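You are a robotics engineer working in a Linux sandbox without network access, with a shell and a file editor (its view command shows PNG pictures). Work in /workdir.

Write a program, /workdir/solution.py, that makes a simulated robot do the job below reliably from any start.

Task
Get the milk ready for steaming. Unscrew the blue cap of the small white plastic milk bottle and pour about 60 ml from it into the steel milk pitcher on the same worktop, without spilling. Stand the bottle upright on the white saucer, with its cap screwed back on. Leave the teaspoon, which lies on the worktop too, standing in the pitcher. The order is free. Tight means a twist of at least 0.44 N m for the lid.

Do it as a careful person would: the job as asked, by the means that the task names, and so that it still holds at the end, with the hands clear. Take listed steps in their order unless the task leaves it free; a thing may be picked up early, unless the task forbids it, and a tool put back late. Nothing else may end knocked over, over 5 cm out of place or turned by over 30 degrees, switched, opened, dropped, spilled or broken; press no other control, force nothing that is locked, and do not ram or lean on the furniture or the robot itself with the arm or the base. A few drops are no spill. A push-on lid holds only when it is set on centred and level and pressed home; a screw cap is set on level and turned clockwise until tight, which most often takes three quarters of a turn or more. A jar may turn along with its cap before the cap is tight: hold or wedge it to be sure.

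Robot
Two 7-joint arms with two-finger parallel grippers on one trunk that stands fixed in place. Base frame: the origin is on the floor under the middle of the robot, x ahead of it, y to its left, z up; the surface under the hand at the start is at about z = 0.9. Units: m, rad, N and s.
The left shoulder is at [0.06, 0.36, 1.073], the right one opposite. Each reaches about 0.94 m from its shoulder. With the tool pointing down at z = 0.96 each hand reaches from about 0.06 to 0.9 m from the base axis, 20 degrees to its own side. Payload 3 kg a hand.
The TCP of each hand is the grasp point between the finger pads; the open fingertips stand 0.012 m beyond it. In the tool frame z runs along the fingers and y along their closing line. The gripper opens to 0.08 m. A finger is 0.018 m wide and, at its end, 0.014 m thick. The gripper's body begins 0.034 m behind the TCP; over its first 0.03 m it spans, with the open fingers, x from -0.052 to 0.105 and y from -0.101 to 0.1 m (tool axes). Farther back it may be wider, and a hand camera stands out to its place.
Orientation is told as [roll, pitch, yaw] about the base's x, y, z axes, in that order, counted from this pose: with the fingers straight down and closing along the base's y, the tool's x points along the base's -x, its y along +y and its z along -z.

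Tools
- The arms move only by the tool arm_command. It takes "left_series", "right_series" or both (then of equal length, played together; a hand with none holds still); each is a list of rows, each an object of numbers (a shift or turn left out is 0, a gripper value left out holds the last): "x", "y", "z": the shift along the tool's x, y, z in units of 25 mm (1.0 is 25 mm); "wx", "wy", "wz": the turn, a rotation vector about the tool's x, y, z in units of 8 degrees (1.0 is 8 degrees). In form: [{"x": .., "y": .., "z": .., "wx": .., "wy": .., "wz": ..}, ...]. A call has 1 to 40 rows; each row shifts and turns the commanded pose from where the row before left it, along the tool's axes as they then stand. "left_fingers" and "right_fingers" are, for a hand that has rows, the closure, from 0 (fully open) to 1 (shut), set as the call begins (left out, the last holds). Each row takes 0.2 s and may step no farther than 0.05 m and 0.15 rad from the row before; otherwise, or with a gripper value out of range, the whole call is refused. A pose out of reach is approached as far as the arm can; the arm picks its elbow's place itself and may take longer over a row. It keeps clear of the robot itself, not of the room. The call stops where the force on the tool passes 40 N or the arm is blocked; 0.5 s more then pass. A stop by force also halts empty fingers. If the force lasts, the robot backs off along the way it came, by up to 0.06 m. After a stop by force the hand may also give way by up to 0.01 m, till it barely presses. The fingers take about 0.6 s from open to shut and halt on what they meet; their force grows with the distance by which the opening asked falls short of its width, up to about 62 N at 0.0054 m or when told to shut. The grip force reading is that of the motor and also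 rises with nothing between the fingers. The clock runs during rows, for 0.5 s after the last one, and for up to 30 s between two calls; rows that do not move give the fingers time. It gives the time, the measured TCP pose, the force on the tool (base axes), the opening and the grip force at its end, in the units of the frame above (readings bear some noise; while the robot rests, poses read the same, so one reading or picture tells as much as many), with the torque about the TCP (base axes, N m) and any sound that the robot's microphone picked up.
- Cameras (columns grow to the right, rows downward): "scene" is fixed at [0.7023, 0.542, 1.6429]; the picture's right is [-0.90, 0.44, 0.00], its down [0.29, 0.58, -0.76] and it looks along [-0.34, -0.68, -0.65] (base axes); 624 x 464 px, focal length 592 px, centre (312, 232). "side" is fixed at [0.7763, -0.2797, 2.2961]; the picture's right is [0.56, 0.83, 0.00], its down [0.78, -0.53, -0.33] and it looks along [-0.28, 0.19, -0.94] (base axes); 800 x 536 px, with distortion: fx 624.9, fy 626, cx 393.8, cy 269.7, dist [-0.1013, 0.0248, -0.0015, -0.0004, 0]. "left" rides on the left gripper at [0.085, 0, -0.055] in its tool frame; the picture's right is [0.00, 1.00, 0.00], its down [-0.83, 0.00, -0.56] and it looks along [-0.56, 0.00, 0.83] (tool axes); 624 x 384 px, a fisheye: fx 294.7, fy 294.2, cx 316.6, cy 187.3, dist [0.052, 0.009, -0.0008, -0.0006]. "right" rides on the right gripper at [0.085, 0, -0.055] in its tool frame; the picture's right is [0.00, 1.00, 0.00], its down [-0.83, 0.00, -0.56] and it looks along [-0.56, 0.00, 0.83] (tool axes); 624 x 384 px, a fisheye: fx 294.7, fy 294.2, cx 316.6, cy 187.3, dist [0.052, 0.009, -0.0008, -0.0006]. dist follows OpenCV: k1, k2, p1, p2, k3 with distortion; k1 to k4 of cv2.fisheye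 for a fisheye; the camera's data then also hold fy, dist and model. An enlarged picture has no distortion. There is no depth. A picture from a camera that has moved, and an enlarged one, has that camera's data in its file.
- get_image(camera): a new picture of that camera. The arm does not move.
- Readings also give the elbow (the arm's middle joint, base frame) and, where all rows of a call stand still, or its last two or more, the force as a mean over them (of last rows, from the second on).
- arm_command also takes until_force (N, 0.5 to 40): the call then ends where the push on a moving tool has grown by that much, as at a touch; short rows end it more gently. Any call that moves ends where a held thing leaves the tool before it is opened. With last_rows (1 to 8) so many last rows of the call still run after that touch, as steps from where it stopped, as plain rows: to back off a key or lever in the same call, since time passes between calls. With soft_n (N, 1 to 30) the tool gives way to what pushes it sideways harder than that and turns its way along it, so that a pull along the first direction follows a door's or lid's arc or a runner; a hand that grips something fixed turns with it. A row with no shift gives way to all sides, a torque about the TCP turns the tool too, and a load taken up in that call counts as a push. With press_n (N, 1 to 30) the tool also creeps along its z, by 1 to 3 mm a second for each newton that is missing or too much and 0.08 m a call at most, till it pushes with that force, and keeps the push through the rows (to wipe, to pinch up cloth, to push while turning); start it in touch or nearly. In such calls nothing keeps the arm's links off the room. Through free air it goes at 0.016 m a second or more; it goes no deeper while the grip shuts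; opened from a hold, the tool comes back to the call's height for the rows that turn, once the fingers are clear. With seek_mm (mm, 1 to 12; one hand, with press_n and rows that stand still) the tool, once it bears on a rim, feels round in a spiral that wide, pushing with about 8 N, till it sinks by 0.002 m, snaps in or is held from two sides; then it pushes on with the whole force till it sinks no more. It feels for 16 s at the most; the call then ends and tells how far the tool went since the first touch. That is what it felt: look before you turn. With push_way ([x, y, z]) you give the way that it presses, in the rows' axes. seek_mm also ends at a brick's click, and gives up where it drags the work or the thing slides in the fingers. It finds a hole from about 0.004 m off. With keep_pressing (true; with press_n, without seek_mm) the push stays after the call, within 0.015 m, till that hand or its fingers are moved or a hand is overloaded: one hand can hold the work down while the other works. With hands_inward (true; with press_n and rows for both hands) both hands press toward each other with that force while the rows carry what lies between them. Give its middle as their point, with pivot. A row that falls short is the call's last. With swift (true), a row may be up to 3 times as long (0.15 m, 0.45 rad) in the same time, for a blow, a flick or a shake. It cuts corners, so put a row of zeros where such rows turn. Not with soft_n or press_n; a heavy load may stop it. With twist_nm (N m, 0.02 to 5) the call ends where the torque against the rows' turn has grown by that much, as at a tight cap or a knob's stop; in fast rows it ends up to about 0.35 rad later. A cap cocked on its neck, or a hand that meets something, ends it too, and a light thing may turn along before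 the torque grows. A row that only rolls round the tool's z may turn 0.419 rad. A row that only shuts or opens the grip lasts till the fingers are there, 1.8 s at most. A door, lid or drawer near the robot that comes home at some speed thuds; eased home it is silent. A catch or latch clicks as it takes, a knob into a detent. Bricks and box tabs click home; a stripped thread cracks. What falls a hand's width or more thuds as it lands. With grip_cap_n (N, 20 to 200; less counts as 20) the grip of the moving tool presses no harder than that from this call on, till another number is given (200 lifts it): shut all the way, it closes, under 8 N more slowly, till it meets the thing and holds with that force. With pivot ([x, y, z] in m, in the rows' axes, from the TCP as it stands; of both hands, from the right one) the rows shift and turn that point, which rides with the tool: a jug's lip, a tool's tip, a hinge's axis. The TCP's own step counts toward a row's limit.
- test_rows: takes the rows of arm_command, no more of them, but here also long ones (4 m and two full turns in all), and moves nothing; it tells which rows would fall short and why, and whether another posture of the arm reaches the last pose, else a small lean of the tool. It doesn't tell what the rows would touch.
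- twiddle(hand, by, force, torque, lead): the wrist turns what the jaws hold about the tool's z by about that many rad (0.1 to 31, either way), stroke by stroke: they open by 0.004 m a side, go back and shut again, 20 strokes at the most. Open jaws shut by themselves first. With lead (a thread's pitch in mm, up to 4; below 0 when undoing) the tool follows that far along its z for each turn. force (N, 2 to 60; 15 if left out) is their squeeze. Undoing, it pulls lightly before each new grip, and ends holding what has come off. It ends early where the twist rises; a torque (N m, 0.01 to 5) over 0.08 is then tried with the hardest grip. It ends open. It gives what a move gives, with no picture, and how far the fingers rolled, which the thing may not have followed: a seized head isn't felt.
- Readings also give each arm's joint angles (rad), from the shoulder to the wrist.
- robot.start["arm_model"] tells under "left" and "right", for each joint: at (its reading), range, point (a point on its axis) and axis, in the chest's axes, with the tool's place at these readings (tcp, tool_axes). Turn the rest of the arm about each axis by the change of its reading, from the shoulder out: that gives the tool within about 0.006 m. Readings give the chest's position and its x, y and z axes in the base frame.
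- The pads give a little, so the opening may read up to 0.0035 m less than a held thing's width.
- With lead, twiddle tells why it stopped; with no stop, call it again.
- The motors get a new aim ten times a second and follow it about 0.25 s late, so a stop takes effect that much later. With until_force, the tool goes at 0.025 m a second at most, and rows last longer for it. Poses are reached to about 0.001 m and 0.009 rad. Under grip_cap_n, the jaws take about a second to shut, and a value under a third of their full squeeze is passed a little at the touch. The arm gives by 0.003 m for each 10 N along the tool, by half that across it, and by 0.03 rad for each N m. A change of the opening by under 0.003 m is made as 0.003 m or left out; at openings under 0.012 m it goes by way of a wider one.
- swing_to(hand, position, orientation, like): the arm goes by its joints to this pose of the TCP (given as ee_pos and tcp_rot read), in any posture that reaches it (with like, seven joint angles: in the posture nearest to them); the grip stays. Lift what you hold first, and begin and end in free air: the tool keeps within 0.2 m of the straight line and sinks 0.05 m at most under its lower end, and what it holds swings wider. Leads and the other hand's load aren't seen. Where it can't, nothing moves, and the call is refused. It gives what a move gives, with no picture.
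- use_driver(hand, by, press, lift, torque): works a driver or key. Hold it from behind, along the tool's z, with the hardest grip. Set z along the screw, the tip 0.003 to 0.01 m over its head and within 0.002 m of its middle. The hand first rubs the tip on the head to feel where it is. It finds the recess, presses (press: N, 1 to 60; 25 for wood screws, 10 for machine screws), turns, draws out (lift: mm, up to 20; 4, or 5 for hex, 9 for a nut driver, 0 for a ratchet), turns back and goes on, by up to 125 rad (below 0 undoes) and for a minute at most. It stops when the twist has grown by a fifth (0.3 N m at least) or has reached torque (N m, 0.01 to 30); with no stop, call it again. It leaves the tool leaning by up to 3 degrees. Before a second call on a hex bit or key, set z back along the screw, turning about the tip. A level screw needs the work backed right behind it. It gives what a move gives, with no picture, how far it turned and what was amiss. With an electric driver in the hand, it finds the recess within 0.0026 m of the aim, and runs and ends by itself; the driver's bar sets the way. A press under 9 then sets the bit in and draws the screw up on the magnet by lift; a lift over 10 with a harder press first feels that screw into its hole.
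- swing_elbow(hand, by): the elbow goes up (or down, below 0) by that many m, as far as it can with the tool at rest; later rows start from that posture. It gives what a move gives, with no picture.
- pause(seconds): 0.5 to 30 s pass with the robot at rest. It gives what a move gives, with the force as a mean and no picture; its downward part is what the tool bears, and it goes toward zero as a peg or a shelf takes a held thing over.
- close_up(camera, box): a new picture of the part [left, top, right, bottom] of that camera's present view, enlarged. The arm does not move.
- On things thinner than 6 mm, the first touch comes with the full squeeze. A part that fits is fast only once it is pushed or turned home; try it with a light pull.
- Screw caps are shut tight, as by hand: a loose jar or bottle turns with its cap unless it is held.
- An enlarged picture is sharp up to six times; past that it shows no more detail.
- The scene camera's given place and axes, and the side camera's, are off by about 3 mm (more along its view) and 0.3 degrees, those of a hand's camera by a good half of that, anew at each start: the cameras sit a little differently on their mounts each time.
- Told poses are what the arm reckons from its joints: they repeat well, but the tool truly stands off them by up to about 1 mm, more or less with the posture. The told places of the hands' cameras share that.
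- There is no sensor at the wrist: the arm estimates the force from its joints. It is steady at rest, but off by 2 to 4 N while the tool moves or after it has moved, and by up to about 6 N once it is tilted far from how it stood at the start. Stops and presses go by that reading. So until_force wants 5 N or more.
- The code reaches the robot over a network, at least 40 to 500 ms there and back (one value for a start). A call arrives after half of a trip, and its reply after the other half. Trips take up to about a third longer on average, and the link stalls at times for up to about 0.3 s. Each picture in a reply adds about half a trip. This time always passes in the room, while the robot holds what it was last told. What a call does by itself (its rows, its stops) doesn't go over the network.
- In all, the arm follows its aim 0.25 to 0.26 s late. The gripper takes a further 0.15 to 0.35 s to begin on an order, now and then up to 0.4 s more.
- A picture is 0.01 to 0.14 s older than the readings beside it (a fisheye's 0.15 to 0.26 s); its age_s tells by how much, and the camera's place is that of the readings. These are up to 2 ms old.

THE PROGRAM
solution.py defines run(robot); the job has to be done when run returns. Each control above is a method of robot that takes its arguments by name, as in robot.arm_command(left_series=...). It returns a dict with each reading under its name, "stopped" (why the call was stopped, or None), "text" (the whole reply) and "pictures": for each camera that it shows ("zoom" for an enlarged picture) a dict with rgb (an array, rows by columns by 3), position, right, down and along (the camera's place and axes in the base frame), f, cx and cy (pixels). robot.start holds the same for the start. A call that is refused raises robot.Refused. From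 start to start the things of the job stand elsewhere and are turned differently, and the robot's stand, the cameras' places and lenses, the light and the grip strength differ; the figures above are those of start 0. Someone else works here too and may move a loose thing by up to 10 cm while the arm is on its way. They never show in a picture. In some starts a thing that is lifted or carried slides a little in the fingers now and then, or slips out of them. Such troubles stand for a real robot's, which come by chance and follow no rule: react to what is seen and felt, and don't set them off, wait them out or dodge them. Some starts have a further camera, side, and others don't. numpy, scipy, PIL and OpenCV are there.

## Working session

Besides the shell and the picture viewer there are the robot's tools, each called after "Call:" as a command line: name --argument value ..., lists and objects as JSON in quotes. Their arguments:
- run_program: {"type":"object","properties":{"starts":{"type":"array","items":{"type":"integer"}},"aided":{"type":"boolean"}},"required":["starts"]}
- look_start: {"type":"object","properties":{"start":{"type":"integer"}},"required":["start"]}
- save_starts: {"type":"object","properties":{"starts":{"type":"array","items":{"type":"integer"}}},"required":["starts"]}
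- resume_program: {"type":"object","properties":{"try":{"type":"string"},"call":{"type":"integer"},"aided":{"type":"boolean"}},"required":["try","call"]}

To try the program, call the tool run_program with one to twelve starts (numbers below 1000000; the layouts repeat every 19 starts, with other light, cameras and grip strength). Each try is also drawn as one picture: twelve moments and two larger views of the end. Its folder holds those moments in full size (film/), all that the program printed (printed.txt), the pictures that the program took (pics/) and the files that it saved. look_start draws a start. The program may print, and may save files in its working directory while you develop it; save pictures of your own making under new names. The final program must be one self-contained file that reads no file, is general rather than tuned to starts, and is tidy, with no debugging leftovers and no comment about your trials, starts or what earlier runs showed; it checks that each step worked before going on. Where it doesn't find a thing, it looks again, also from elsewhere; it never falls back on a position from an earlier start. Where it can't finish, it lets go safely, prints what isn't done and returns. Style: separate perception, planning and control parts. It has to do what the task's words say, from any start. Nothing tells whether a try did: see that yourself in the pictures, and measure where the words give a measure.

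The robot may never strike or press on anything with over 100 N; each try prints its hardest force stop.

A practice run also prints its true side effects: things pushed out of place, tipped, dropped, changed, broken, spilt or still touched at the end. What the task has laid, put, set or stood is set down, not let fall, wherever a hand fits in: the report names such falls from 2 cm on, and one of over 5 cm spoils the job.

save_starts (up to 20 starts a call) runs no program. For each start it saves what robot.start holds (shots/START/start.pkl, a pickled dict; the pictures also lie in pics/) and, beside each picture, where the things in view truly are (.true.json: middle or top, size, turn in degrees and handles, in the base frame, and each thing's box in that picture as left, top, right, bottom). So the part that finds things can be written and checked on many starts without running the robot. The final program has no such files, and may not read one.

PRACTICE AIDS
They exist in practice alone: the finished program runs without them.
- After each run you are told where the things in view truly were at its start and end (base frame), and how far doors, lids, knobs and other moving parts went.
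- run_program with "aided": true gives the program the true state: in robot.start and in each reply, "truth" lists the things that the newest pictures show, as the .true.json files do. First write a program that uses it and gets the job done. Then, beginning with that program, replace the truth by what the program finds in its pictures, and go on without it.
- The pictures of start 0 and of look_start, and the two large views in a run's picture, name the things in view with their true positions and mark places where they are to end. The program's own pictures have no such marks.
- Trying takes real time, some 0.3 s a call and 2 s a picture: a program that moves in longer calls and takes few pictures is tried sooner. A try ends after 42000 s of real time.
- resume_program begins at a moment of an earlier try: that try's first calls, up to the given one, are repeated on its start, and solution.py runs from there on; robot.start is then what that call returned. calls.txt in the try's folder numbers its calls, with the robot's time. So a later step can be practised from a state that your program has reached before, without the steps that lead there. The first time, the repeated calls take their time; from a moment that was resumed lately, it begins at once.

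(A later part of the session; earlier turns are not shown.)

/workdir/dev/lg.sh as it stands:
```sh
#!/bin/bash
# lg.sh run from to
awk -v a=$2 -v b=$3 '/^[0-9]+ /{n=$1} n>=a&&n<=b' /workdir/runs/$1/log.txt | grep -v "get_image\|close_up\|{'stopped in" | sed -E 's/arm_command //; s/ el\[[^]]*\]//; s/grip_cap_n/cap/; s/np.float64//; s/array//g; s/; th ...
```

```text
truly, at the end (base frame, m): milk bottle middle [0.604, -0.162, 0.987], turned 2.0 degrees; milk pitcher middle [0.437, 0.116, 0.948], turned -119.0 degrees; saucer middle [0.604, -0.162, 0.909], turned 42.0 degrees; teaspoon middle [0.434, 0.114, 0.968], turned -109.0 degrees; syrup cap middle [0.353, -0.619, 1.202], turned 130.0 degrees; power button middle [0.495, 0.455, 1.164], slid to -0.0 (shut 0.0, open 0.002); espresso button middle [0.521, 0.467, 1.164], slid to -0.0 (shut 0.0, open 0.002); long coffee button middle [0.546, 0.479, 1.164], slid to -0.0 (shut 0.0, open 0.002); chocolate syrup lid middle [0.288, -0.484, 1.104], turned to 163.0 degrees (shut 0.0, open 165.0); rinse button middle [0.572, 0.49, 1.164], slid to -0.0 (shut 0.0, open 0.002); steam dial middle [0.537, 0.465, 1.123], turned to 0.0 degrees (shut 0.0, open -60.0); steam wand middle [0.471, 0.375, 1.104], turned to 42.0 degrees (shut 0.0, open 65.0); syrup bottle middle [0.353, -0.619, 1.054], turned 130.0 degrees; coffee machine middle [0.478, 0.593, 1.063], turned 25.0 degrees; chocolate syrup bottle middle [0.307, -0.523, 1.003], turned 116.0 degrees; coffee bean bag middle [0.477, -0.715, 1.002]
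truly, parts that move: steam wand turns from 0 (shut) to 65 (open) degrees: 42 at the start, 42 to 42 on the way, 42 at the end; chocolate syrup lid turns from 0 (shut) to 165 (open) degrees: 163 at the start, 163 to 163 on the way, 163 at the end; power button slides from 0 (shut) to 2 (open) mm: -0 at the start, -0 to -0 on the way, -0 at the end; espresso button slides from 0 (shut) to 2 (open) mm: -0 at the start, -0 to -0 on the way, -0 at the end; long coffee button slides from 0 (shut) to 2 (open) mm: -0 at the start, -0 to -0 on the way, -0 at the end; steam dial turns from 0 (shut) to -60 (open) degrees: 0 at the start, 0 to 0 on the way, 0 at the end; rinse button slides from 0 (shut) to 2 (open) mm: -0 at the start, -0 to -0 on the way, -0 at the end

start 46: the program ran to its end; ended at 598 s after 305 calls; force stops 0; side effects: none; picture: runs/017_start46/film.png
truly, at the start (base frame, m): milk bottle middle [0.403, -0.24, 0.976], turned -176.0 degrees; milk pitcher middle [0.543, -0.085, 0.948], turned 113.0 degrees; saucer middle [0.714, -0.177, 0.909], turned 90.0 degrees; teaspoon middle [0.863, 0.18, 0.907], turned -118.0 degrees; syrup cap middle [0.403, -0.619, 1.202], turned 130.0 degrees; chocolate syrup lid middle [0.338, -0.484, 1.104], turned to 163.0 degrees (shut 0.0, open 165.0); lid middle [0.403, -0.24, 1.048], turned -176.0 degrees; stemmed glass middle [0.405, -0.415, 0.981], turned 90.0 degrees; syrup bottle middle [0.403, -0.619, 1.054], turned 130.0 degrees; steam wand middle [0.521, 0.375, 1.104], turned to 42.0 degrees (shut 0.0, open 65.0); chocolate syrup bottle middle [0.357, -0.523, 1.003], turned 116.0 degrees; shot glass middle [0.561, -0.459, 0.934], turned 20.0 degrees; shot glass middle [0.513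, -0.53, 0.934], turned 130.0 degrees; power button middle [0.545, 0.455, 1.164], slid to -0.0 (shut 0.0, open 0.002); coffee bean bag middle [0.527, -0.715, 1.002]; sprinkle dish middle [0.538, -0.612, 0.923], turned 90.0 degrees
truly, at the end (base frame, m): milk bottle middle [0.714, -0.177, 0.987], turned 149.0 degrees; milk pitcher middle [0.543, -0.085, 0.948], turned 113.0 degrees; saucer middle [0.714, -0.177, 0.909], turned 90.0 degrees; teaspoon middle [0.535, -0.069, 0.963], turned -40.0 degrees; syrup cap middle [0.403, -0.619, 1.202], turned 130.0 degrees; power button middle [0.545, 0.455, 1.164], slid to -0.0 (shut 0.0, open 0.002); chocolate syrup lid middle [0.338, -0.484, 1.104], turned to 163.0 degrees (shut 0.0, open 165.0); espresso button middle [0.571, 0.467, 1.164], slid to -0.0 (shut 0.0, open 0.002); long coffee button middle [0.596, 0.479, 1.164], slid to -0.0 (shut 0.0, open 0.002); rinse button middle [0.621, 0.491, 1.164], slid to -0.0 (shut 0.0, open 0.002); steam wand middle [0.521, 0.375, 1.104], turned to 42.0 degrees (shut 0.0, open 65.0); steam dial middle [0.587, 0.465, 1.123], turned to 0.0 degrees (shut 0.0, open -60.0); syrup bottle middle [0.403, -0.619, 1.054], turned 130.0 degrees; coffee machine middle [0.528, 0.593, 1.063], turned 25.0 degrees; chocolate syrup bottle middle [0.357, -0.523, 1.003], turned 116.0 degrees; stemmed glass middle [0.405, -0.415, 0.981], turned 90.0 degrees
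truly, parts that move: chocolate syrup lid turns from 0 (shut) to 165 (open) degrees: 163 at the start, 163 to 163 on the way, 163 at the end; steam wand turns from 0 (shut) to 65 (open) degrees: 42 at the start, 42 to 42 on the way, 42 at the end; power button slides from 0 (shut) to 2 (open) mm: -0 at the start, -0 to -0 on the way, -0 at the end; espresso button slides from 0 (shut) to 2 (open) mm: -0 at the start, -0 to -0 on the way, -0 at the end; long coffee button slides from 0 (shut) to 2 (open) mm: -0 at the start, -0 to -0 on the way, -0 at the end; steam dial turns from 0 (shut) to -60 (open) degrees: 0 at the start, 0 to 0 on the way, 0 at the end; rinse button slides from 0 (shut) to 2 (open) mm: -0 at the start, -0 to -0 on the way, -0 at the end
Trouble: the left hand did not get where it was sent (stopped in row 5 (left hand): the held thing left the tool; the commanded pose is now the measured one)
Trouble: the right hand did not get where it was sent (stopped in row 17 (right hand): the held thing left the tool; the commanded pose is now the measured one)

start 49: the program ran to its end; ended at 445 s after 234 calls; force stops 0; side effects: none; picture: runs/017_start49/film.png
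truly, at the start (base frame, m): milk bottle middle [0.461, -0.197, 0.976], turned -159.0 degrees; milk pitcher middle [0.386, 0.019, 0.948], turned -177.0 degrees; saucer middle [0.713, -0.251, 0.909], turned -156.0 degrees; teaspoon middle [0.588, 0.205, 0.907], turned 11.0 degrees; steam wand middle [0.521, 0.375, 1.104], turned to 42.0 degrees (shut 0.0, open 65.0); chocolate syrup lid middle [0.338, -0.484, 1.104], turned to 163.0 degrees (shut 0.0, open 165.0); power button middle [0.545, 0.455, 1.164], slid to -0.0 (shut 0.0, open 0.002); syrup cap middle [0.403, -0.619, 1.202], turned 130.0 degrees; lid middle [0.461, -0.197, 1.048], turned -159.0 degrees; espresso button middle [0.571, 0.467, 1.164], slid to -0.0 (shut 0.0, open 0.002); steam dial middle [0.587, 0.465, 1.123], turned to 0.0 degrees (shut 0.0, open -60.0); long coffee button middle [0.596, 0.479, 1.164], slid to -0.0 (shut 0.0, open 0.002); rinse button middle [0.621, 0.491, 1.164], slid to -0.0 (shut 0.0, open 0.002); stemmed glass middle [0.405, -0.415, 0.981], turned 90.0 degrees; chocolate syrup bottle middle [0.357, -0.523, 1.003], turned 116.0 degrees; shot glass middle [0.561, -0.459, 0.934], turned 20.0 degrees
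truly, at the end (base frame, m): milk bottle middle [0.713, -0.251, 0.987], turned 138.0 degrees; milk pitcher middle [0.386, 0.019, 0.948], turned -177.0 degrees; saucer middle [0.713, -0.251, 0.909], turned -156.0 degrees; teaspoon middle [0.37, 0.03, 0.968], turned -111.0 degrees; syrup cap middle [0.403, -0.619, 1.202], turned 130.0 degrees; hopper lid middle [0.51, 0.656, 1.222], turned 25.0 degrees; chocolate syrup lid middle [0.338, -0.484, 1.104], turned to 163.0 degrees (shut 0.0, open 165.0); power button middle [0.545, 0.455, 1.164], slid to -0.0 (shut 0.0, open 0.002); espresso button middle [0.571, 0.467, 1.164], slid to -0.0 (shut 0.0, open 0.002); long coffee button middle [0.596, 0.479, 1.164], slid to -0.0 (shut 0.0, open 0.002); rinse button middle [0.621, 0.491, 1.164], slid to -0.0 (shut 0.0, open 0.002); steam wand middle [0.521, 0.375, 1.104], turned to 42.0 degrees (shut 0.0, open 65.0); steam dial middle [0.587, 0.465, 1.123], turned to 0.0 degrees (shut 0.0, open -60.0); syrup bottle middle [0.403, -0.619, 1.054], turned 130.0 degrees; coffee machine middle [0.528, 0.593, 1.063], turned 25.0 degrees; chocolate syrup bottle middle [0.357, -0.523, 1.003], turned 116.0 degrees
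truly, parts that move: steam wand turns from 0 (shut) to 65 (open) degrees: 42 at the start, 42 to 42 on the way, 42 at the end; chocolate syrup lid turns from 0 (shut) to 165 (open) degrees: 163 at the start, 163 to 163 on the way, 163 at the end; power button slides from 0 (shut) to 2 (open) mm: -0 at the start, -0 to -0 on the way, -0 at the end; espresso button slides from 0 (shut) to 2 (open) mm: -0 at the start, -0 to -0 on the way, -0 at the end; steam dial turns from 0 (shut) to -60 (open) degrees: 0 at the start, 0 to 0 on the way, 0 at the end; long coffee button slides from 0 (shut) to 2 (open) mm: -0 at the start, -0 to -0 on the way, -0 at the end; rinse button slides from 0 (shut) to 2 (open) mm: -0 at the start, -0 to -0 on the way, -0 at the end; top island drawer slides from 0 (shut) to 420 (open) mm: 0 at the start, 0 to 0 on the way, 0 at the end

start 52: the program ran to its end; ended at 446 s after 239 calls; force stops 0; side effects: none; picture: runs/017_start52/film.png
truly, at the start (base frame, m): milk bottle middle [0.436, -0.166, 0.976], turned 88.0 degrees; milk pitcher middle [0.387, 0.159, 0.948], turned 111.0 degrees; saucer middle [0.69, -0.126, 0.909], turned 7.0 degrees; teaspoon middle [0.872, 0.172, 0.907], turned -52.0 degrees; lid middle [0.436, -0.166, 1.048], turned 88.0 degrees; steam wand middle [0.521, 0.375, 1.104], turned to 42.0 degrees (shut 0.0, open 65.0); power button middle [0.545, 0.455, 1.164], slid to -0.0 (shut 0.0, open 0.002); espresso button middle [0.571, 0.467, 1.164], slid to -0.0 (shut 0.0, open 0.002); long coffee button middle [0.596, 0.479, 1.164], slid to -0.0 (shut 0.0, open 0.002); steam dial middle [0.587, 0.465, 1.123], turned to 0.0 degrees (shut 0.0, open -60.0); rinse button middle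 [0.621, 0.491, 1.164], slid to -0.0 (shut 0.0, open 0.002); stemmed glass middle [0.405, -0.415, 0.981], turned 90.0 degrees; chocolate syrup lid middle [0.338, -0.484, 1.104], turned to 163.0 degrees (shut 0.0, open 165.0); shot glass middle [0.561, -0.459, 0.934], turned 20.0 degrees; drip grid middle [0.606, 0.423, 0.932], turned 25.0 degrees; syrup cap middle [0.403, -0.619, 1.202], turned 130.0 degrees
truly, at the end (base frame, m): milk bottle middle [0.69, -0.126, 0.987], turned 26.0 degrees; milk pitcher middle [0.385, 0.159, 0.948], turned 110.0 degrees; saucer middle [0.69, -0.126, 0.909], turned 7.0 degrees; teaspoon middle [0.384, 0.183, 0.967], turned -133.0 degrees; syrup cap middle [0.403, -0.619, 1.202], turned 130.0 degrees; hopper lid middle [0.51, 0.656, 1.222], turned 25.0 degrees; chocolate syrup lid middle [0.338, -0.484, 1.104], turned to 163.0 degrees (shut 0.0, open 165.0); power button middle [0.545, 0.455, 1.164], slid to -0.0 (shut 0.0, open 0.002); espresso button middle [0.571, 0.467, 1.164], slid to -0.0 (shut 0.0, open 0.002); long coffee button middle [0.596, 0.479, 1.164], slid to -0.0 (shut 0.0, open 0.002); rinse button middle [0.621, 0.491, 1.164], slid to -0.0 (shut 0.0, open 0.002); steam wand middle [0.521, 0.375, 1.104], turned to 42.0 degrees (shut 0.0, open 65.0); steam dial middle [0.587, 0.465, 1.123], turned to 0.0 degrees (shut 0.0, open -60.0); syrup bottle middle [0.403, -0.619, 1.054], turned 130.0 degrees; coffee machine middle [0.528, 0.593, 1.063], turned 25.0 degrees; chocolate syrup bottle middle [0.357, -0.523, 1.003], turned 116.0 degrees
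truly, parts that move: steam wand turns from 0 (shut) to 65 (open) degrees: 42 at the start, 42 to 42 on the way, 42 at the end; power button slides from 0 (shut) to 2 (open) mm: -0 at the start, -0 to -0 on the way, -0 at the end; espresso button slides from 0 (shut) to 2 (open) mm: -0 at the start, -0 to -0 on the way, -0 at the end; long coffee button slides from 0 (shut) to 2 (open) mm: -0 at the start, -0 to -0 on the way, -0 at the end; steam dial turns from 0 (shut) to -60 (open) degrees: 0 at the start, 0 to 0 on the way, 0 at the end; rinse button slides from 0 (shut) to 2 (open) mm: -0 at the start, -0 to -0 on the way, -0 at the end; chocolate syrup lid turns from 0 (shut) to 165 (open) degrees: 163 at the start, 163 to 163 on the way, 163 at the end
Trouble: the left hand did not get where it was sent (stopped in row 5 (left hand): the held thing left the tool; the commanded pose is now the measured one)

start 54: the program ran to its end; ended at 414 s after 197 calls; force stops 0; side effects: none; picture: runs/017_start54/film.png
truly, at the start (base frame, m): milk bottle middle [0.553, -0.094, 0.976], turned -108.0 degrees; milk pitcher middle [0.438, 0.192, 0.948], turned 124.0 degrees; saucer middle [0.695, -0.093, 0.909], turned -69.0 degrees; teaspoon middle [0.9, 0.065, 0.907], turned 165.0 degrees; steam wand middle [0.571, 0.375, 1.104], turned to 42.0 degrees (shut 0.0, open 65.0); lid middle [0.553, -0.094, 1.048], turned -108.0 degrees; power button middle [0.595, 0.456, 1.164], slid to -0.0 (shut 0.0, open 0.002); espresso button middle [0.621, 0.467, 1.164], slid to -0.0 (shut 0.0, open 0.002); chocolate syrup lid middle [0.388, -0.484, 1.104], turned to 163.0 degrees (shut 0.0, open 165.0); long coffee button middle [0.646, 0.479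, 1.164], slid to -0.0 (shut 0.0, open 0.002); steam dial middle [0.637, 0.465, 1.123], turned to 0.0 degrees (shut 0.0, open -60.0); rinse button middle [0.671, 0.491, 1.164], slid to -0.0 (shut 0.0, open 0.002); stemmed glass middle [0.455, -0.415, 0.981], turned 90.0 degrees; syrup cap middle [0.453, -0.619, 1.202], turned 130.0 degrees; chocolate syrup bottle middle [0.407, -0.523, 1.003], turned 116.0 degrees; shot glass middle [0.611, -0.459, 0.934], turned 20.0 degrees
truly, at the end (base frame, m): milk bottle middle [0.695, -0.093, 0.987], turned 139.0 degrees; milk pitcher middle [0.438, 0.192, 0.948], turned 124.0 degrees; saucer middle [0.695, -0.093, 0.909], turned -69.0 degrees; teaspoon middle [0.979, 0.09, 0.907], turned 180.0 degrees; syrup cap middle [0.453, -0.619, 1.202], turned 130.0 degrees; chocolate syrup lid middle [0.388, -0.484, 1.104], turned to 163.0 degrees (shut 0.0, open 165.0); hopper lid middle [0.56, 0.656, 1.222], turned 25.0 degrees; power button middle [0.595, 0.456, 1.164], slid to -0.0 (shut 0.0, open 0.002); espresso button middle [0.621, 0.467, 1.164], slid to -0.0 (shut 0.0, open 0.002); long coffee button middle [0.646, 0.479, 1.164], slid to -0.0 (shut 0.0, open 0.002); syrup bottle middle [0.453, -0.619, 1.054], turned 130.0 degrees; steam wand middle [0.571, 0.375, 1.104], turned to 42.0 degrees (shut 0.0, open 65.0); rinse button middle [0.671, 0.491, 1.164], slid to -0.0 (shut 0.0, open 0.002); steam dial middle [0.637, 0.465, 1.123], turned to 0.0 degrees (shut 0.0, open -60.0); chocolate syrup bottle middle [0.407, -0.523, 1.003], turned 116.0 degrees; coffee machine middle [0.578, 0.593, 1.063], turned 25.0 degrees
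truly, parts that move: steam wand turns from 0 (shut) to 65 (open) degrees: 42 at the start, 42 to 42 on the way, 42 at the end; power button slides from 0 (shut) to 2 (open) mm: -0 at the start, -0 to -0 on the way, -0 at the end; espresso button slides from 0 (shut) to 2 (open) mm: -0 at the start, -0 to -0 on the way, -0 at the end; chocolate syrup lid turns from 0 (shut) to 165 (open) degrees: 163 at the start, 163 to 163 on the way, 163 at the end; long coffee button slides from 0 (shut) to 2 (open) mm: -0 at the start, -0 to -0 on the way, -0 at the end; steam dial turns from 0 (shut) to -60 (open) degrees: 0 at the start, 0 to 0 on the way, 0 at the end; rinse button slides from 0 (shut) to 2 (open) mm: -0 at the start, -0 to -0 on the way, -0 at the end; top island drawer slides from 0 (shut) to 420 (open) mm: 0 at the start, 0 to 0 on the way, 0 at the end
Trouble: the left hand did not get where it was sent (stopped in row 11 (left hand): the held thing left the tool; the commanded pose is now the measured one)
Trouble: no clear way was found
Trouble: no clear way was found
Trouble: no clear way was found
Trouble: no clear way was found
Trouble: no clear way was found
Trouble: no clear way was found
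Trouble: no clear way was found
Not done: standing the spoon in the pitcher

start 56: the program ran to its end; ended at 634 s after 361 calls; force stops 1, the hardest at 40 N; side effects: none; picture: runs/017_start56/film.png
truly, at the start (base frame, m): milk bottle middle [0.504, -0.16, 0.976], turned 158.0 degrees; milk pitcher middle [0.389, 0.07, 0.948], turned -78.0 degrees; saucer middle [0.677, -0.321, 0.909], turned 20.0 degrees; teaspoon middle [0.53, 0.197, 0.907], turned 35.0 degrees; chocolate syrup lid middle [0.338, -0.484, 1.104], turned to 163.0 degrees (shut 0.0, open 165.0); lid middle [0.504, -0.16, 1.048], turned 158.0 degrees; syrup cap middle [0.403, -0.619, 1.202], turned 130.0 degrees; steam wand middle [0.521, 0.375, 1.104], turned to 42.0 degrees (shut 0.0, open 65.0); stemmed glass middle [0.405, -0.415, 0.981], turned 90.0 degrees; power button middle [0.545, 0.455, 1.164], slid to -0.0 (shut 0.0, open 0.002); espresso button middle [0.571, 0.467, 1.164], slid to -0.0 (shut 0.0, open 0.002); long coffee button middle [0.596, 0.479, 1.164], slid to -0.0 (shut 0.0, open 0.002); shot glass middle [0.561, -0.459, 0.934], turned 20.0 degrees; steam dial middle [0.587, 0.465, 1.123], turned to 0.0 degrees (shut 0.0, open -60.0); chocolate syrup bottle middle [0.357, -0.523, 1.003], turned 116.0 degrees; rinse button middle [0.622, 0.49, 1.164], slid to -0.0 (shut 0.0, open 0.002)
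truly, at the end (base frame, m): milk bottle middle [0.677, -0.321, 0.987], turned 93.0 degrees; milk pitcher middle [0.389, 0.07, 0.948], turned -79.0 degrees; saucer middle [0.677, -0.321, 0.909], turned 20.0 degrees; teaspoon middle [0.53, 0.199, 0.907], turned 33.0 degrees; syrup cap middle [0.403, -0.619, 1.202], turned 130.0 degrees; chocolate syrup lid middle [0.338, -0.484, 1.104], turned to 163.0 degrees (shut 0.0, open 165.0); power button middle [0.545, 0.455, 1.164], slid to -0.0 (shut 0.0, open 0.002); espresso button middle [0.571, 0.467, 1.164], slid to -0.0 (shut 0.0, open 0.002); long coffee button middle [0.596, 0.479, 1.164], slid to -0.0 (shut 0.0, open 0.002); rinse button middle [0.622, 0.49, 1.164], slid to -0.0 (shut 0.0, open 0.002); steam wand middle [0.521, 0.375, 1.104], turned to 42.0 degrees (shut 0.0, open 65.0); steam dial middle [0.587, 0.465, 1.123], turned to 0.0 degrees (shut 0.0, open -60.0); syrup bottle middle [0.403, -0.619, 1.054], turned 130.0 degrees; coffee machine middle [0.528, 0.593, 1.063], turned 25.0 degrees; chocolate syrup bottle middle [0.357, -0.523, 1.003], turned 116.0 degrees; stemmed glass middle [0.405, -0.415, 0.981], turned 90.0 degrees
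truly, parts that move: chocolate syrup lid turns from 0 (shut) to 165 (open) degrees: 163 at the start, 163 to 163 on the way, 163 at the end; steam wand turns from 0 (shut) to 65 (open) degrees: 42 at the start, 42 to 42 on the way, 42 at the end; power button slides from 0 (shut) to 2 (open) mm: -0 at the start, -0 to -0 on the way, -0 at the end; espresso button slides from 0 (shut) to 2 (open) mm: -0 at the start, -0 to -0 on the way, -0 at the end; long coffee button slides from 0 (shut) to 2 (open) mm: -0 at the start, -0 to -0 on the way, -0 at the end; steam dial turns from 0 (shut) to -60 (open) degrees: 0 at the start, 0 to 0 on the way, 0 at the end; rinse button slides from 0 (shut) to 2 (open) mm: -0 at the start, -0 to -0 on the way, -0 at the end; top island drawer slides from 0 (shut) to 420 (open) mm: 0 at the start, 0 to 0 on the way, 0 at the end
Trouble: the pitcher is not where it was
Trouble: the pitcher is not where it was
Trouble: the pitcher is not where it was
Trouble: the pitcher is not where it was
Trouble: the pitcher is not where it was
Trouble: the pitcher is not where it was
Trouble: the pitcher is not where it was
Not done: standing the spoon in the pitcher

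start 57: the program ran to its end; ended at 369 s after 194 calls; force stops 0; side effects: none; picture: runs/017_start57/film.png
truly, at the start (base frame, m): milk bottle middle [0.46, -0.156, 0.976], turned -157.0 degrees; milk pitcher middle [0.346, -0.009, 0.948], turned -156.0 degrees; saucer middle [0.659, -0.163, 0.909], turned 23.0 degrees; teaspoon middle [0.736, -0.018, 0.907], turned -20.0 degrees; lid middle [0.46, -0.156, 1.048], turned -158.0 degrees; steam wand middle [0.471, 0.325, 1.104], turned to 42.0 degrees (shut 0.0, open 65.0); power button middle [0.495, 0.405, 1.164], slid to -0.0 (shut 0.0, open 0.002); espresso button middle [0.521, 0.417, 1.164], slid to -0.0 (shut 0.0, open 0.002); long coffee button middle [0.546, 0.429, 1.164], slid to -0.0 (shut 0.0, open 0.002); stemmed glass middle [0.355, -0.465, 0.981], turned 90.0 degrees; steam dial middle [0.537, 0.415, 1.123], turned to 0.0 degrees (shut 0.0, open -60.0); rinse button middle [0.572, 0.44, 1.164], slid to -0.0 (shut 0.0, open 0.002); shot glass middle [0.511, -0.509, 0.934], turned 20.0 degrees; syrup cap middle [0.353, -0.669, 1.202], turned 130.0 degrees; shot glass middle [0.463, -0.58, 0.934], turned 130.0 degrees; chocolate syrup bottle middle [0.307, -0.573, 1.003], turned 116.0 degrees
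truly, at the end (base frame, m): milk bottle middle [0.659, -0.163, 0.987], turned 146.0 degrees; milk pitcher middle [0.346, -0.009, 0.948], turned -157.0 degrees; saucer middle [0.659, -0.163, 0.909], turned 23.0 degrees; teaspoon middle [0.333, -0.025, 0.967], turned 106.0 degrees; syrup cap middle [0.353, -0.669, 1.202], turned 130.0 degrees; hopper lid middle [0.46, 0.606, 1.222], turned 25.0 degrees; power button middle [0.495, 0.405, 1.164], slid to -0.0 (shut 0.0, open 0.002); espresso button middle [0.521, 0.417, 1.164], slid to -0.0 (shut 0.0, open 0.002); long coffee button middle [0.546, 0.429, 1.164], slid to -0.0 (shut 0.0, open 0.002); chocolate syrup lid middle [0.288, -0.534, 1.104], turned to 163.0 degrees (shut 0.0, open 165.0); rinse button middle [0.572, 0.44, 1.164], slid to -0.0 (shut 0.0, open 0.002); steam dial middle [0.537, 0.415, 1.123], turned to 0.0 degrees (shut 0.0, open -60.0); steam wand middle [0.471, 0.325, 1.104], turned to 42.0 degrees (shut 0.0, open 65.0); coffee machine middle [0.478, 0.543, 1.063], turned 25.0 degrees; syrup bottle middle [0.353, -0.669, 1.054], turned 130.0 degrees; chocolate syrup bottle middle [0.307, -0.573, 1.003], turned 116.0 degrees
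truly, parts that move: steam wand turns from 0 (shut) to 65 (open) degrees: 42 at the start, 42 to 42 on the way, 42 at the end; power button slides from 0 (shut) to 2 (open) mm: -0 at the start, -0 to -0 on the way, -0 at the end; espresso button slides from 0 (shut) to 2 (open) mm: -0 at the start, -0 to -0 on the way, -0 at the end; long coffee button slides from 0 (shut) to 2 (open) mm: -0 at the start, -0 to -0 on the way, -0 at the end; steam dial turns from 0 (shut) to -60 (open) degrees: 0 at the start, 0 to 0 on the way, 0 at the end; rinse button slides from 0 (shut) to 2 (open) mm: -0 at the start, -0 to -0 on the way, -0 at the end; chocolate syrup lid turns from 0 (shut) to 165 (open) degrees: 163 at the start, 163 to 163 on the way, 163 at the end; top island drawer slides from 0 (shut) to 420 (open) mm: 0 at the start, 0 to 0 on the way, 0 at the end

start 58: the program ran to its end; ended at 415 s after 206 calls; force stops 0; side effects: none; picture: runs/017_start58/film.png
truly, at the start (base frame, m): milk bottle middle [0.479, -0.151, 0.976], turned -143.0 degrees; milk pitcher middle [0.376, 0.01, 0.948], turned 15.0 degrees; saucer middle [0.683, -0.219, 0.909], turned 91.0 degrees; teaspoon middle [0.548, 0.069, 0.907], turned 97.0 degrees; steam wand middle [0.521, 0.375, 1.104], turned to 42.0 degrees (shut 0.0, open 65.0); lid middle [0.479, -0.151, 1.048], turned -144.0 degrees; chocolate syrup lid middle [0.338, -0.484, 1.104], turned to 163.0 degrees (shut 0.0, open 165.0); power button middle [0.545, 0.455, 1.164], slid to -0.0 (shut 0.0, open 0.002); espresso button middle [0.571, 0.467, 1.164], slid to -0.0 (shut 0.0, open 0.002); syrup cap middle [0.403, -0.619, 1.202], turned 130.0 degrees; steam dial middle [0.587,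 0.465, 1.123], turned to 0.0 degrees (shut 0.0, open -60.0); long coffee button middle [0.596, 0.479, 1.164], slid to -0.0 (shut 0.0, open 0.002); stemmed glass middle [0.405, -0.415, 0.981], turned 90.0 degrees; rinse button middle [0.622, 0.49, 1.164], slid to -0.0 (shut 0.0, open 0.002); shot glass middle [0.561, -0.459, 0.934], turned 20.0 degrees; chocolate syrup bottle middle [0.357, -0.523, 1.003], turned 116.0 degrees
truly, at the end (base frame, m): milk bottle middle [0.683, -0.219, 0.987], turned 143.0 degrees; milk pitcher middle [0.376, 0.01, 0.948], turned 15.0 degrees; saucer middle [0.683, -0.219, 0.909], turned 91.0 degrees; teaspoon middle [0.395, 0.004, 0.967], turned 114.0 degrees; syrup cap middle [0.403, -0.619, 1.202], turned 130.0 degrees; hopper lid middle [0.51, 0.656, 1.222], turned 25.0 degrees; chocolate syrup lid middle [0.338, -0.484, 1.104], turned to 163.0 degrees (shut 0.0, open 165.0); power button middle [0.545, 0.455, 1.164], slid to -0.0 (shut 0.0, open 0.002); espresso button middle [0.571, 0.467, 1.164], slid to -0.0 (shut 0.0, open 0.002); long coffee button middle [0.596, 0.479, 1.164], slid to -0.0 (shut 0.0, open 0.002); rinse button middle [0.622, 0.49, 1.164], slid to -0.0 (shut 0.0, open 0.002); steam wand middle [0.521, 0.375, 1.104], turned to 42.0 degrees (shut 0.0, open 65.0); steam dial middle [0.587, 0.465, 1.123], turned to 0.0 degrees (shut 0.0, open -60.0); syrup bottle middle [0.403, -0.619, 1.054], turned 130.0 degrees; coffee machine middle [0.528, 0.593, 1.063], turned 25.0 degrees; chocolate syrup bottle middle [0.357, -0.523, 1.003], turned 116.0 degrees
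truly, parts that move: steam wand turns from 0 (shut) to 65 (open) degrees: 42 at the start, 42 to 42 on the way, 42 at the end; chocolate syrup lid turns from 0 (shut) to 165 (open) degrees: 163 at the start, 163 to 163 on the way, 163 at the end; power button slides from 0 (shut) to 2 (open) mm: -0 at the start, -0 to -0 on the way, -0 at the end; espresso button slides from 0 (shut) to 2 (open) mm: -0 at the start, -0 to -0 on the way, -0 at the end; steam dial turns from 0 (shut) to -60 (open) degrees: 0 at the start, 0 to 0 on the way, 0 at the end; long coffee button slides from 0 (shut) to 2 (open) mm: -0 at the start, -0 to -0 on the way, -0 at the end; rinse button slides from 0 (shut) to 2 (open) mm: -0 at the start, -0 to -0 on the way, -0 at the end

start 66: the program ran to its end; ended at 390 s after 194 calls; force stops 0; side effects: none; picture: runs/017_start66/film.png
truly, at the start (base frame, m): milk bottle middle [0.466, -0.132, 0.976], turned -86.0 degrees; milk pitcher middle [0.532, 0.04, 0.948], turned 150.0 degrees; saucer middle [0.735, -0.116, 0.909], turned 135.0 degrees; teaspoon middle [0.699, 0.195, 0.907], turned -150.0 degrees; lid middle [0.466, -0.132, 1.048], turned -86.0 degrees; chocolate syrup lid middle [0.338, -0.434, 1.104], turned to 163.0 degrees (shut 0.0, open 165.0); syrup cap middle [0.403, -0.569, 1.202], turned 130.0 degrees; stemmed glass middle [0.405, -0.365, 0.981], turned 90.0 degrees; shot glass middle [0.561, -0.409, 0.934], turned 20.0 degrees; steam wand middle [0.521, 0.425, 1.104], turned to 42.0 degrees (shut 0.0, open 65.0); shot glass middle [0.513, -0.48, 0.934], turned 130.0 degrees; chocolate syrup bottle middle [0.357, -0.473, 1.003], turned 116.0 degrees; syrup bottle middle [0.403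, -0.569, 1.054], turned 130.0 degrees; power button middle [0.545, 0.505, 1.164], slid to -0.0 (shut 0.0, open 0.002); sprinkle dish middle [0.538, -0.562, 0.923], turned 90.0 degrees; espresso button middle [0.571, 0.517, 1.164], slid to -0.0 (shut 0.0, open 0.002)
truly, at the end (base frame, m): milk bottle middle [0.735, -0.116, 0.987], turned -129.0 degrees; milk pitcher middle [0.532, 0.04, 0.948], turned 150.0 degrees; saucer middle [0.735, -0.116, 0.909], turned 135.0 degrees; teaspoon middle [0.525, 0.04, 0.967], turned 124.0 degrees; syrup cap middle [0.403, -0.569, 1.202], turned 130.0 degrees; power button middle [0.545, 0.505, 1.164], slid to -0.0 (shut 0.0, open 0.002); chocolate syrup lid middle [0.338, -0.434, 1.104], turned to 163.0 degrees (shut 0.0, open 165.0); espresso button middle [0.571, 0.517, 1.164], slid to -0.0 (shut 0.0, open 0.002); hopper lid middle [0.51, 0.706, 1.222], turned 25.0 degrees; long coffee button middle [0.596, 0.529, 1.164], slid to -0.0 (shut 0.0, open 0.002); steam wand middle [0.521, 0.425, 1.104], turned to 42.0 degrees (shut 0.0, open 65.0); rinse button middle [0.622, 0.54, 1.164], slid to -0.0 (shut 0.0, open 0.002); steam dial middle [0.587, 0.515, 1.123], turned to 0.0 degrees (shut 0.0, open -60.0); syrup bottle middle [0.403, -0.569, 1.054], turned 130.0 degrees; chocolate syrup bottle middle [0.357, -0.473, 1.003], turned 116.0 degrees; coffee bean bag middle [0.527, -0.665, 1.002]
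truly, parts that move: chocolate syrup lid turns from 0 (shut) to 165 (open) degrees: 163 at the start, 163 to 163 on the way, 163 at the end; steam wand turns from 0 (shut) to 65 (open) degrees: 42 at the start, 42 to 42 on the way, 42 at the end; power button slides from 0 (shut) to 2 (open) mm: -0 at the start, -0 to -0 on the way, -0 at the end; espresso button slides from 0 (shut) to 2 (open) mm: -0 at the start, -0 to -0 on the way, -0 at the end; steam dial turns from 0 (shut) to -60 (open) degrees: 0 at the start, 0 to 0 on the way, 0 at the end; long coffee button slides from 0 (shut) to 2 (open) mm: -0 at the start, -0 to -0 on the way, -0 at the end; rinse button slides from 0 (shut) to 2 (open) mm: -0 at the start, -0 to -0 on the way, -0 at the end
```

```bash
cd /workdir/dev; r=56; n=$(awk '/^[0-9]+ /{n=$1} /TROUBLE/{print n; exit}' ../runs/017_start$r/log.txt); ./lg.sh 017_start$r $((n-16)) $((n+22)) 200 | head -70; grep -n "STOP" ../runs/017_start56/log.txt | grep -v "changed by" | cut -c1-400
```

```text
   refine spoon [0.5269 0.1938 0.9    0.6021] 0.64
175 t=331.3 fetch_spoon/lift_spoon {until_force: 5.0, right: 16} | r [0.5026, 0.1796, 0.9199] [-0.004, 0.505, -2.539] F[-2.3, 1.5, 3.4] g0.0216 0.0 | STOP row 16 (right hand): the arm was blocked (for
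    {'the right forearm leant on something, up to 40 N': '', 'hardest press of base, trunk or arm so far': '40 N', 'stops so far': 1, 'row 16 (right hand)': 'the arm was blocked (forearm on something 
      T milk pitcher [0.389, 0.07, 0.948] -79.0 0
176 t=332.6 fetch_spoon/lift_spoon {right: 3} | r [0.5026, 0.1794, 0.9198] [-0.004, 0.505, -2.539] F[-2.2, 1.5, 3.3] g0.0216 0.1 
177 t=333.7 lift_spoon/take {right: 9, right_fingers: 1.0, cap: 60} | r [0.5026, 0.1791, 0.92] [-0.004, 0.505, -2.539] F[-1.1, 0.1, 4.4] g0.005 0.1 | STOP row 1 (right hand): the force on the tool pas
    {'hardest press of base, trunk or arm so far': '40 N', 'stops so far': '2, the hardest at 40 N', 'row 1 (right hand)': 'the force on the tool passed its limit at 40 N (the readings are from after 
      T teaspoon [0.53, 0.199, 0.907] 33.0 0
178 t=335.4 fetch_spoon/lift_spoon {right: 5} | r [0.5032, 0.1792, 0.9484] [-0.004, 0.505, -2.541] F[-0.7, 1.6, 0.0] g0.005 0.1 
   choose ('right', ([ 0.3905,  0.043 ,  1.0043,  1.2397, -0.    , -0.925 ]), 0.31, 3) 0.9 s
   choose ('right', ([ 0.3968,  0.0615,  1.1278,  1.2397, -0.    , -0.925 ]), 4.32, 4) 0.6 s
181 t=344.8 stand_spoon/go {right: 40} | r [0.4486, 0.1201, 1.1206] [-0.002, -0.797, 2.498] F[-2.3, -0.4, 0.8] g0.005 0.1 
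182 t=350.0 stand_spoon/go {right: 23} | r [0.3969, 0.0616, 1.1271] [0.009, -0.921, 1.232] F[-2.6, 0.4, 0.5] g0.005 0.1 
   choose ('left', ([ 0.5402,  0.0807,  1.2558, -2.9491,  0.    , -0.2793]), 5.68, 1) 0.4 s
184 t=358.7 watch_pitcher/go {left: 39} | l [0.5399, 0.0813, 1.256] [0.002, -0.275, -2.944] F[-0.2, 0.2, -0.6] g0.0703 0.0 
   refine pitcher [ 0.3925  0.0531  0.9    -1.4   ] 0.25
   refine pitcher [0.4526 0.0641 0.9    0.8   ] 0.36
   refine pitcher [0.5132 0.1102 0.9    2.88  ] 0.15
   refine pitcher [ 0.392   0.0531  0.9    -1.36  ] 0.26
   TROUBLE the pitcher is not where it was
190 t=362.0 attempt/recover pause {seconds: 1.5} 
191 t=363.8 attempt/recover {left: 6} | l [0.538, 0.1003, 1.3424] [0.002, -0.281, -2.952] F[1.0, 0.9, -1.5] g0.0703 0.0 
192 t=371.8 park/travel {left: 37} | l [0.3787, 0.4796, 1.4008] [0.003, -0.005, 0.002] F[1.4, -0.5, -0.7] g0.0703 0.0 
   choose ('right', ([0.3936, 0.0521, 1.2   , 0.8907, 0.    , 0.    ]), 0.0, 1) 0.2 s
   choose ('right', ([0.3936, 0.0521, 1.2   , 0.8907, 0.    , 0.    ]), 1.87, 2) 0.3 s
195 t=377.6 find/go {right: 24} | r [0.3934, 0.0521, 1.2007] [-0.002, -0.007, 0.892] F[0.9, -0.3, 2.5] g0.005 0.0 
   refine pitcher [0.3956 0.0571 0.9    0.1   ] 0.0
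   refine pitcher [ 0.2801  0.138   0.9    -2.38  ] 0.21
   refine pitcher [ 0.2799  0.0679  0.9    -2.38  ] 0.26
   refine pitcher [ 0.2804  0.1867  0.9    -2.4   ] 0.18
   choose ('right', ([ 0.297 ,  0.0917,  1.2   ,  0.8907,  0.    , -0.    ]), 0.0, 1) 0.2 s
   choose ('right', ([ 0.297 ,  0.0917,  1.2   ,  0.8907,  0.    , -0.    ]), 2.49, 1) 0.2 s
203 t=381.1 find/go {right: 7} | r [0.2974, 0.0922, 1.2001] [0.005, -0.001, 0.883] F[-1.0, 0.1, -0.2] g0.005 0.1 
   refine pitcher [ 0.3936  0.0553  0.9    -1.38  ] 0.59
   choose ('right', ([ 0.3905,  0.0462,  1.0043,  1.2435, -0.    , -0.925 ]), 0.31, 3) 0.4 s
   choose ('right', ([ 0.3967,  0.0647,  1.1278,  1.2435, -0.    , -0.925 ]), 3.48, 3) 0.3 s
208 t=387.3 stand_spoon/go {right: 23} | r [0.3962, 0.0646, 1.1281] [-0.004, -0.921, 1.246] F[-1.7, 2.0, 1.2] g0.005 0.2 
   choose ('left', ([ 0.5401,  0.0845,  1.2558, -2.9453,  0.    , -0.2793]), 5.68, 1) 0.7 s
210 t=396.0 watch_pitcher/go {left: 39} | l [0.541, 0.0847, 1.2562] [0.005, -0.286, -2.937] F[-0.1, 0.6, -0.8] g0.0703 0.2 
71:48 t=120.1 take_cap/unscrew twiddle {hand: left, by: -12.0, force: 45, torque: 2.0, lead: -3} | l [0.5188, 0.0475, 1.2506] [0.001, -0.014, 1.054] F[0.1, -0.5, -1.4] g0.0402 39.9 el[0.13, 0.31, 1.39] | STOP it has come off its thread and is still held
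205:113 t=228.3 close_bottle/screw_cap_on twiddle {hand: left, by: 14.0, force: 30, torque: 0.65, lead: 3} | l [0.5196, 0.0443, 1.2399] [0.009, 0.003, -0.889] F[-0.3, 0.4, -0.1] g0.0615 0.1 el[0.13, 0.31, 1.39] | STOP the twist at the wrist rose to the torque asked for
316:175 t=331.3 fetch_spoon/lift_spoon arm_command {until_force: 5.0, right: 16} | r [0.5026, 0.1796, 0.9199] [-0.004, 0.505, -2.539] F[-2.3, 1.5, 3.4] g0.0216 0.0 el[0.22, -0.21, 1.31] | STOP stopped in row 16 (right hand): the arm was blocked (forearm on something outside); the commanded pose is now the measured one
320:177 t=333.7 lift_spoon/take arm_command {right: 9, right_fingers: 1.0, grip_cap_n: 60} | r [0.5026, 0.1791, 0.92] [-0.004, 0.505, -2.539] F[-1.1, 0.1, 4.4] g0.005 0.1 el[0.22, -0.21, 1.31] | STOP stopped in row 1 (right hand): the force on the tool passed its limit at 40 N (the readings are from after the stop); the commanded pose is now the measured one
```

```bash
cd /workdir/dev && r=54; n=$(awk '/^[0-9]+ /{n=$1} /no clear way/{print n; exit}' ../runs/017_start$r/log.txt); ./lg.sh 017_start$r $((n-12)) $((n+6)) 200 | head -50;  n=$(awk '/^[0-9]+ /{n=$1} /TROUBLE/{print n; exit}' ../runs/017_start$r/log.txt); ./lg.sh 017_start$r $((n-3)) $((n+2)) 200
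```

```text
   refine bottle [ 0.6997 -0.0895  0.908   0.    ] 0.92
176 t=347.6 park/travel {right: 24} | r [0.4213, -0.5516, 1.3678] [0.005, -0.002, 0.002] F[0.5, 0.9, 1.2] g0.0698 0.1 
   choose None 0.1 s
   choose ('left', ([ 0.8936,  0.0658,  0.9159, -3.397 ,  0.    ,  0.5236]), 1.15, 3) 2.7 s
178 t=358.0 approach/go {left: 40} | l [0.842, 0.0897, 1.1657] [-0.002, 0.517, 2.957] F[-0.3, 0.8, -0.7] g0.0696 0.0 
179 t=360.8 approach/go {left: 10} | l [0.8788, 0.0692, 1.0557] [-0.001, 0.524, 2.887] F[-0.7, 1.1, 0.0] g0.0696 0.1 
   refine spoon [0.9029 0.0642 0.9    2.8942] 0.52
182 t=364.8 lift_spoon/approach {left: 5, left_fingers: 0.725, cap: 200} | l [0.8787, 0.0693, 1.0557] [-0.001, 0.524, 2.887] F[-0.8, 1.1, 0.1] g0.0219 0.1 
183 t=367.2 lift_spoon/approach {left: 8} | l [0.8943, 0.066, 0.941] [-0.001, 0.524, 2.885] F[-1.7, 1.3, 0.1] g0.0219 0.1 
      T teaspoon [0.979, 0.09, 0.907] 180.0 13
   refine spoon [ 0.908   0.0582  0.9    -0.1994] 0.11
   refine spoon [ 0.9799  0.0879  0.9    -3.0784] 0.49
187 t=371.6 lift_spoon/approach {left: 8} | l [0.8809, 0.0718, 1.0557] [0.004, 0.522, 2.904] F[-0.5, 0.5, -1.7] g0.0219 0.0 
   TROUBLE no clear way was found
188 t=375.4 attempt/recover pause {seconds: 1.5} 
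189 t=377.4 attempt/recover {left: 6} | l [0.8379, 0.0833, 1.1339] [0.005, 0.522, 2.904] F[0.1, 1.3, -1.0] g0.0219 0.1 
190 t=386.2 park/travel {left: 40} | l [0.433, 0.4316, 1.3891] [0.004, 0.065, -0.431] F[0.8, 0.2, -1.1] g0.0219 0.0 
191 t=389.2 park/travel {left: 11} | l [0.3808, 0.4804, 1.3991] [-0.002, 0.005, -0.005] F[1.4, 0.4, 0.3] g0.0219 0.0 
   choose None 0.1 s
   TROUBLE no clear way was found
192 t=393.2 attempt/recover pause {seconds: 1.5} 
   choose None 0.1 s
   TROUBLE no clear way was found
193 t=397.3 attempt/recover pause {seconds: 1.5} 
   choose None 0.1 s
   TROUBLE no clear way was found
   held bottle shift [-1.   0.7  0.4] swing 0.9 at [ 0.5545 -0.0927  1.0842] fit 0.52
   choose ('left', ([ 0.5201,  0.0438,  1.242 , -1.5708, -0.002 , -0.013 ]), 0.0, 1) 1.2 s
   choose ('left', ([ 0.5201,  0.0438,  1.242 , -1.5708, -0.002 , -0.013 ]), 2.01, 3) 1.5 s
39 t=81.4 hand_over/go {left: 26} | l [0.5309, 0.0021, 1.0808] [0.005, 0.004, -1.323] F[0.1, -0.4, -0.8] g0.0187 0.0 | STOP row 11 (left hand): the held thing left the tool
      T milk bottle [0.535, -0.02, 0.977] -134.0 0
      T lid [0.534, -0.02, 1.049] -134.0 0
   TROUBLE the left hand did not get where it was sent (row 11 (left hand): the held thing left the tool
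40 t=83.7 attempt/recover pause {seconds: 1.5} 
      T milk bottle [0.536, -0.02, 0.976] -134.0 0
      T lid [0.536, -0.02, 1.048] -134.0 0
41 t=85.6 attempt/recover {left: 6} | l [0.5308, 0.0017, 1.1708] [0.005, 0.002, -1.325] F[0.9, 0.2, -1.7] g0.0 35.7 
   choose ('left', ([ 0.5302,  0.0035,  1.2   , -0.6485,  0.    ,  0.    ]), 0.0, 1) 0.3 s
```

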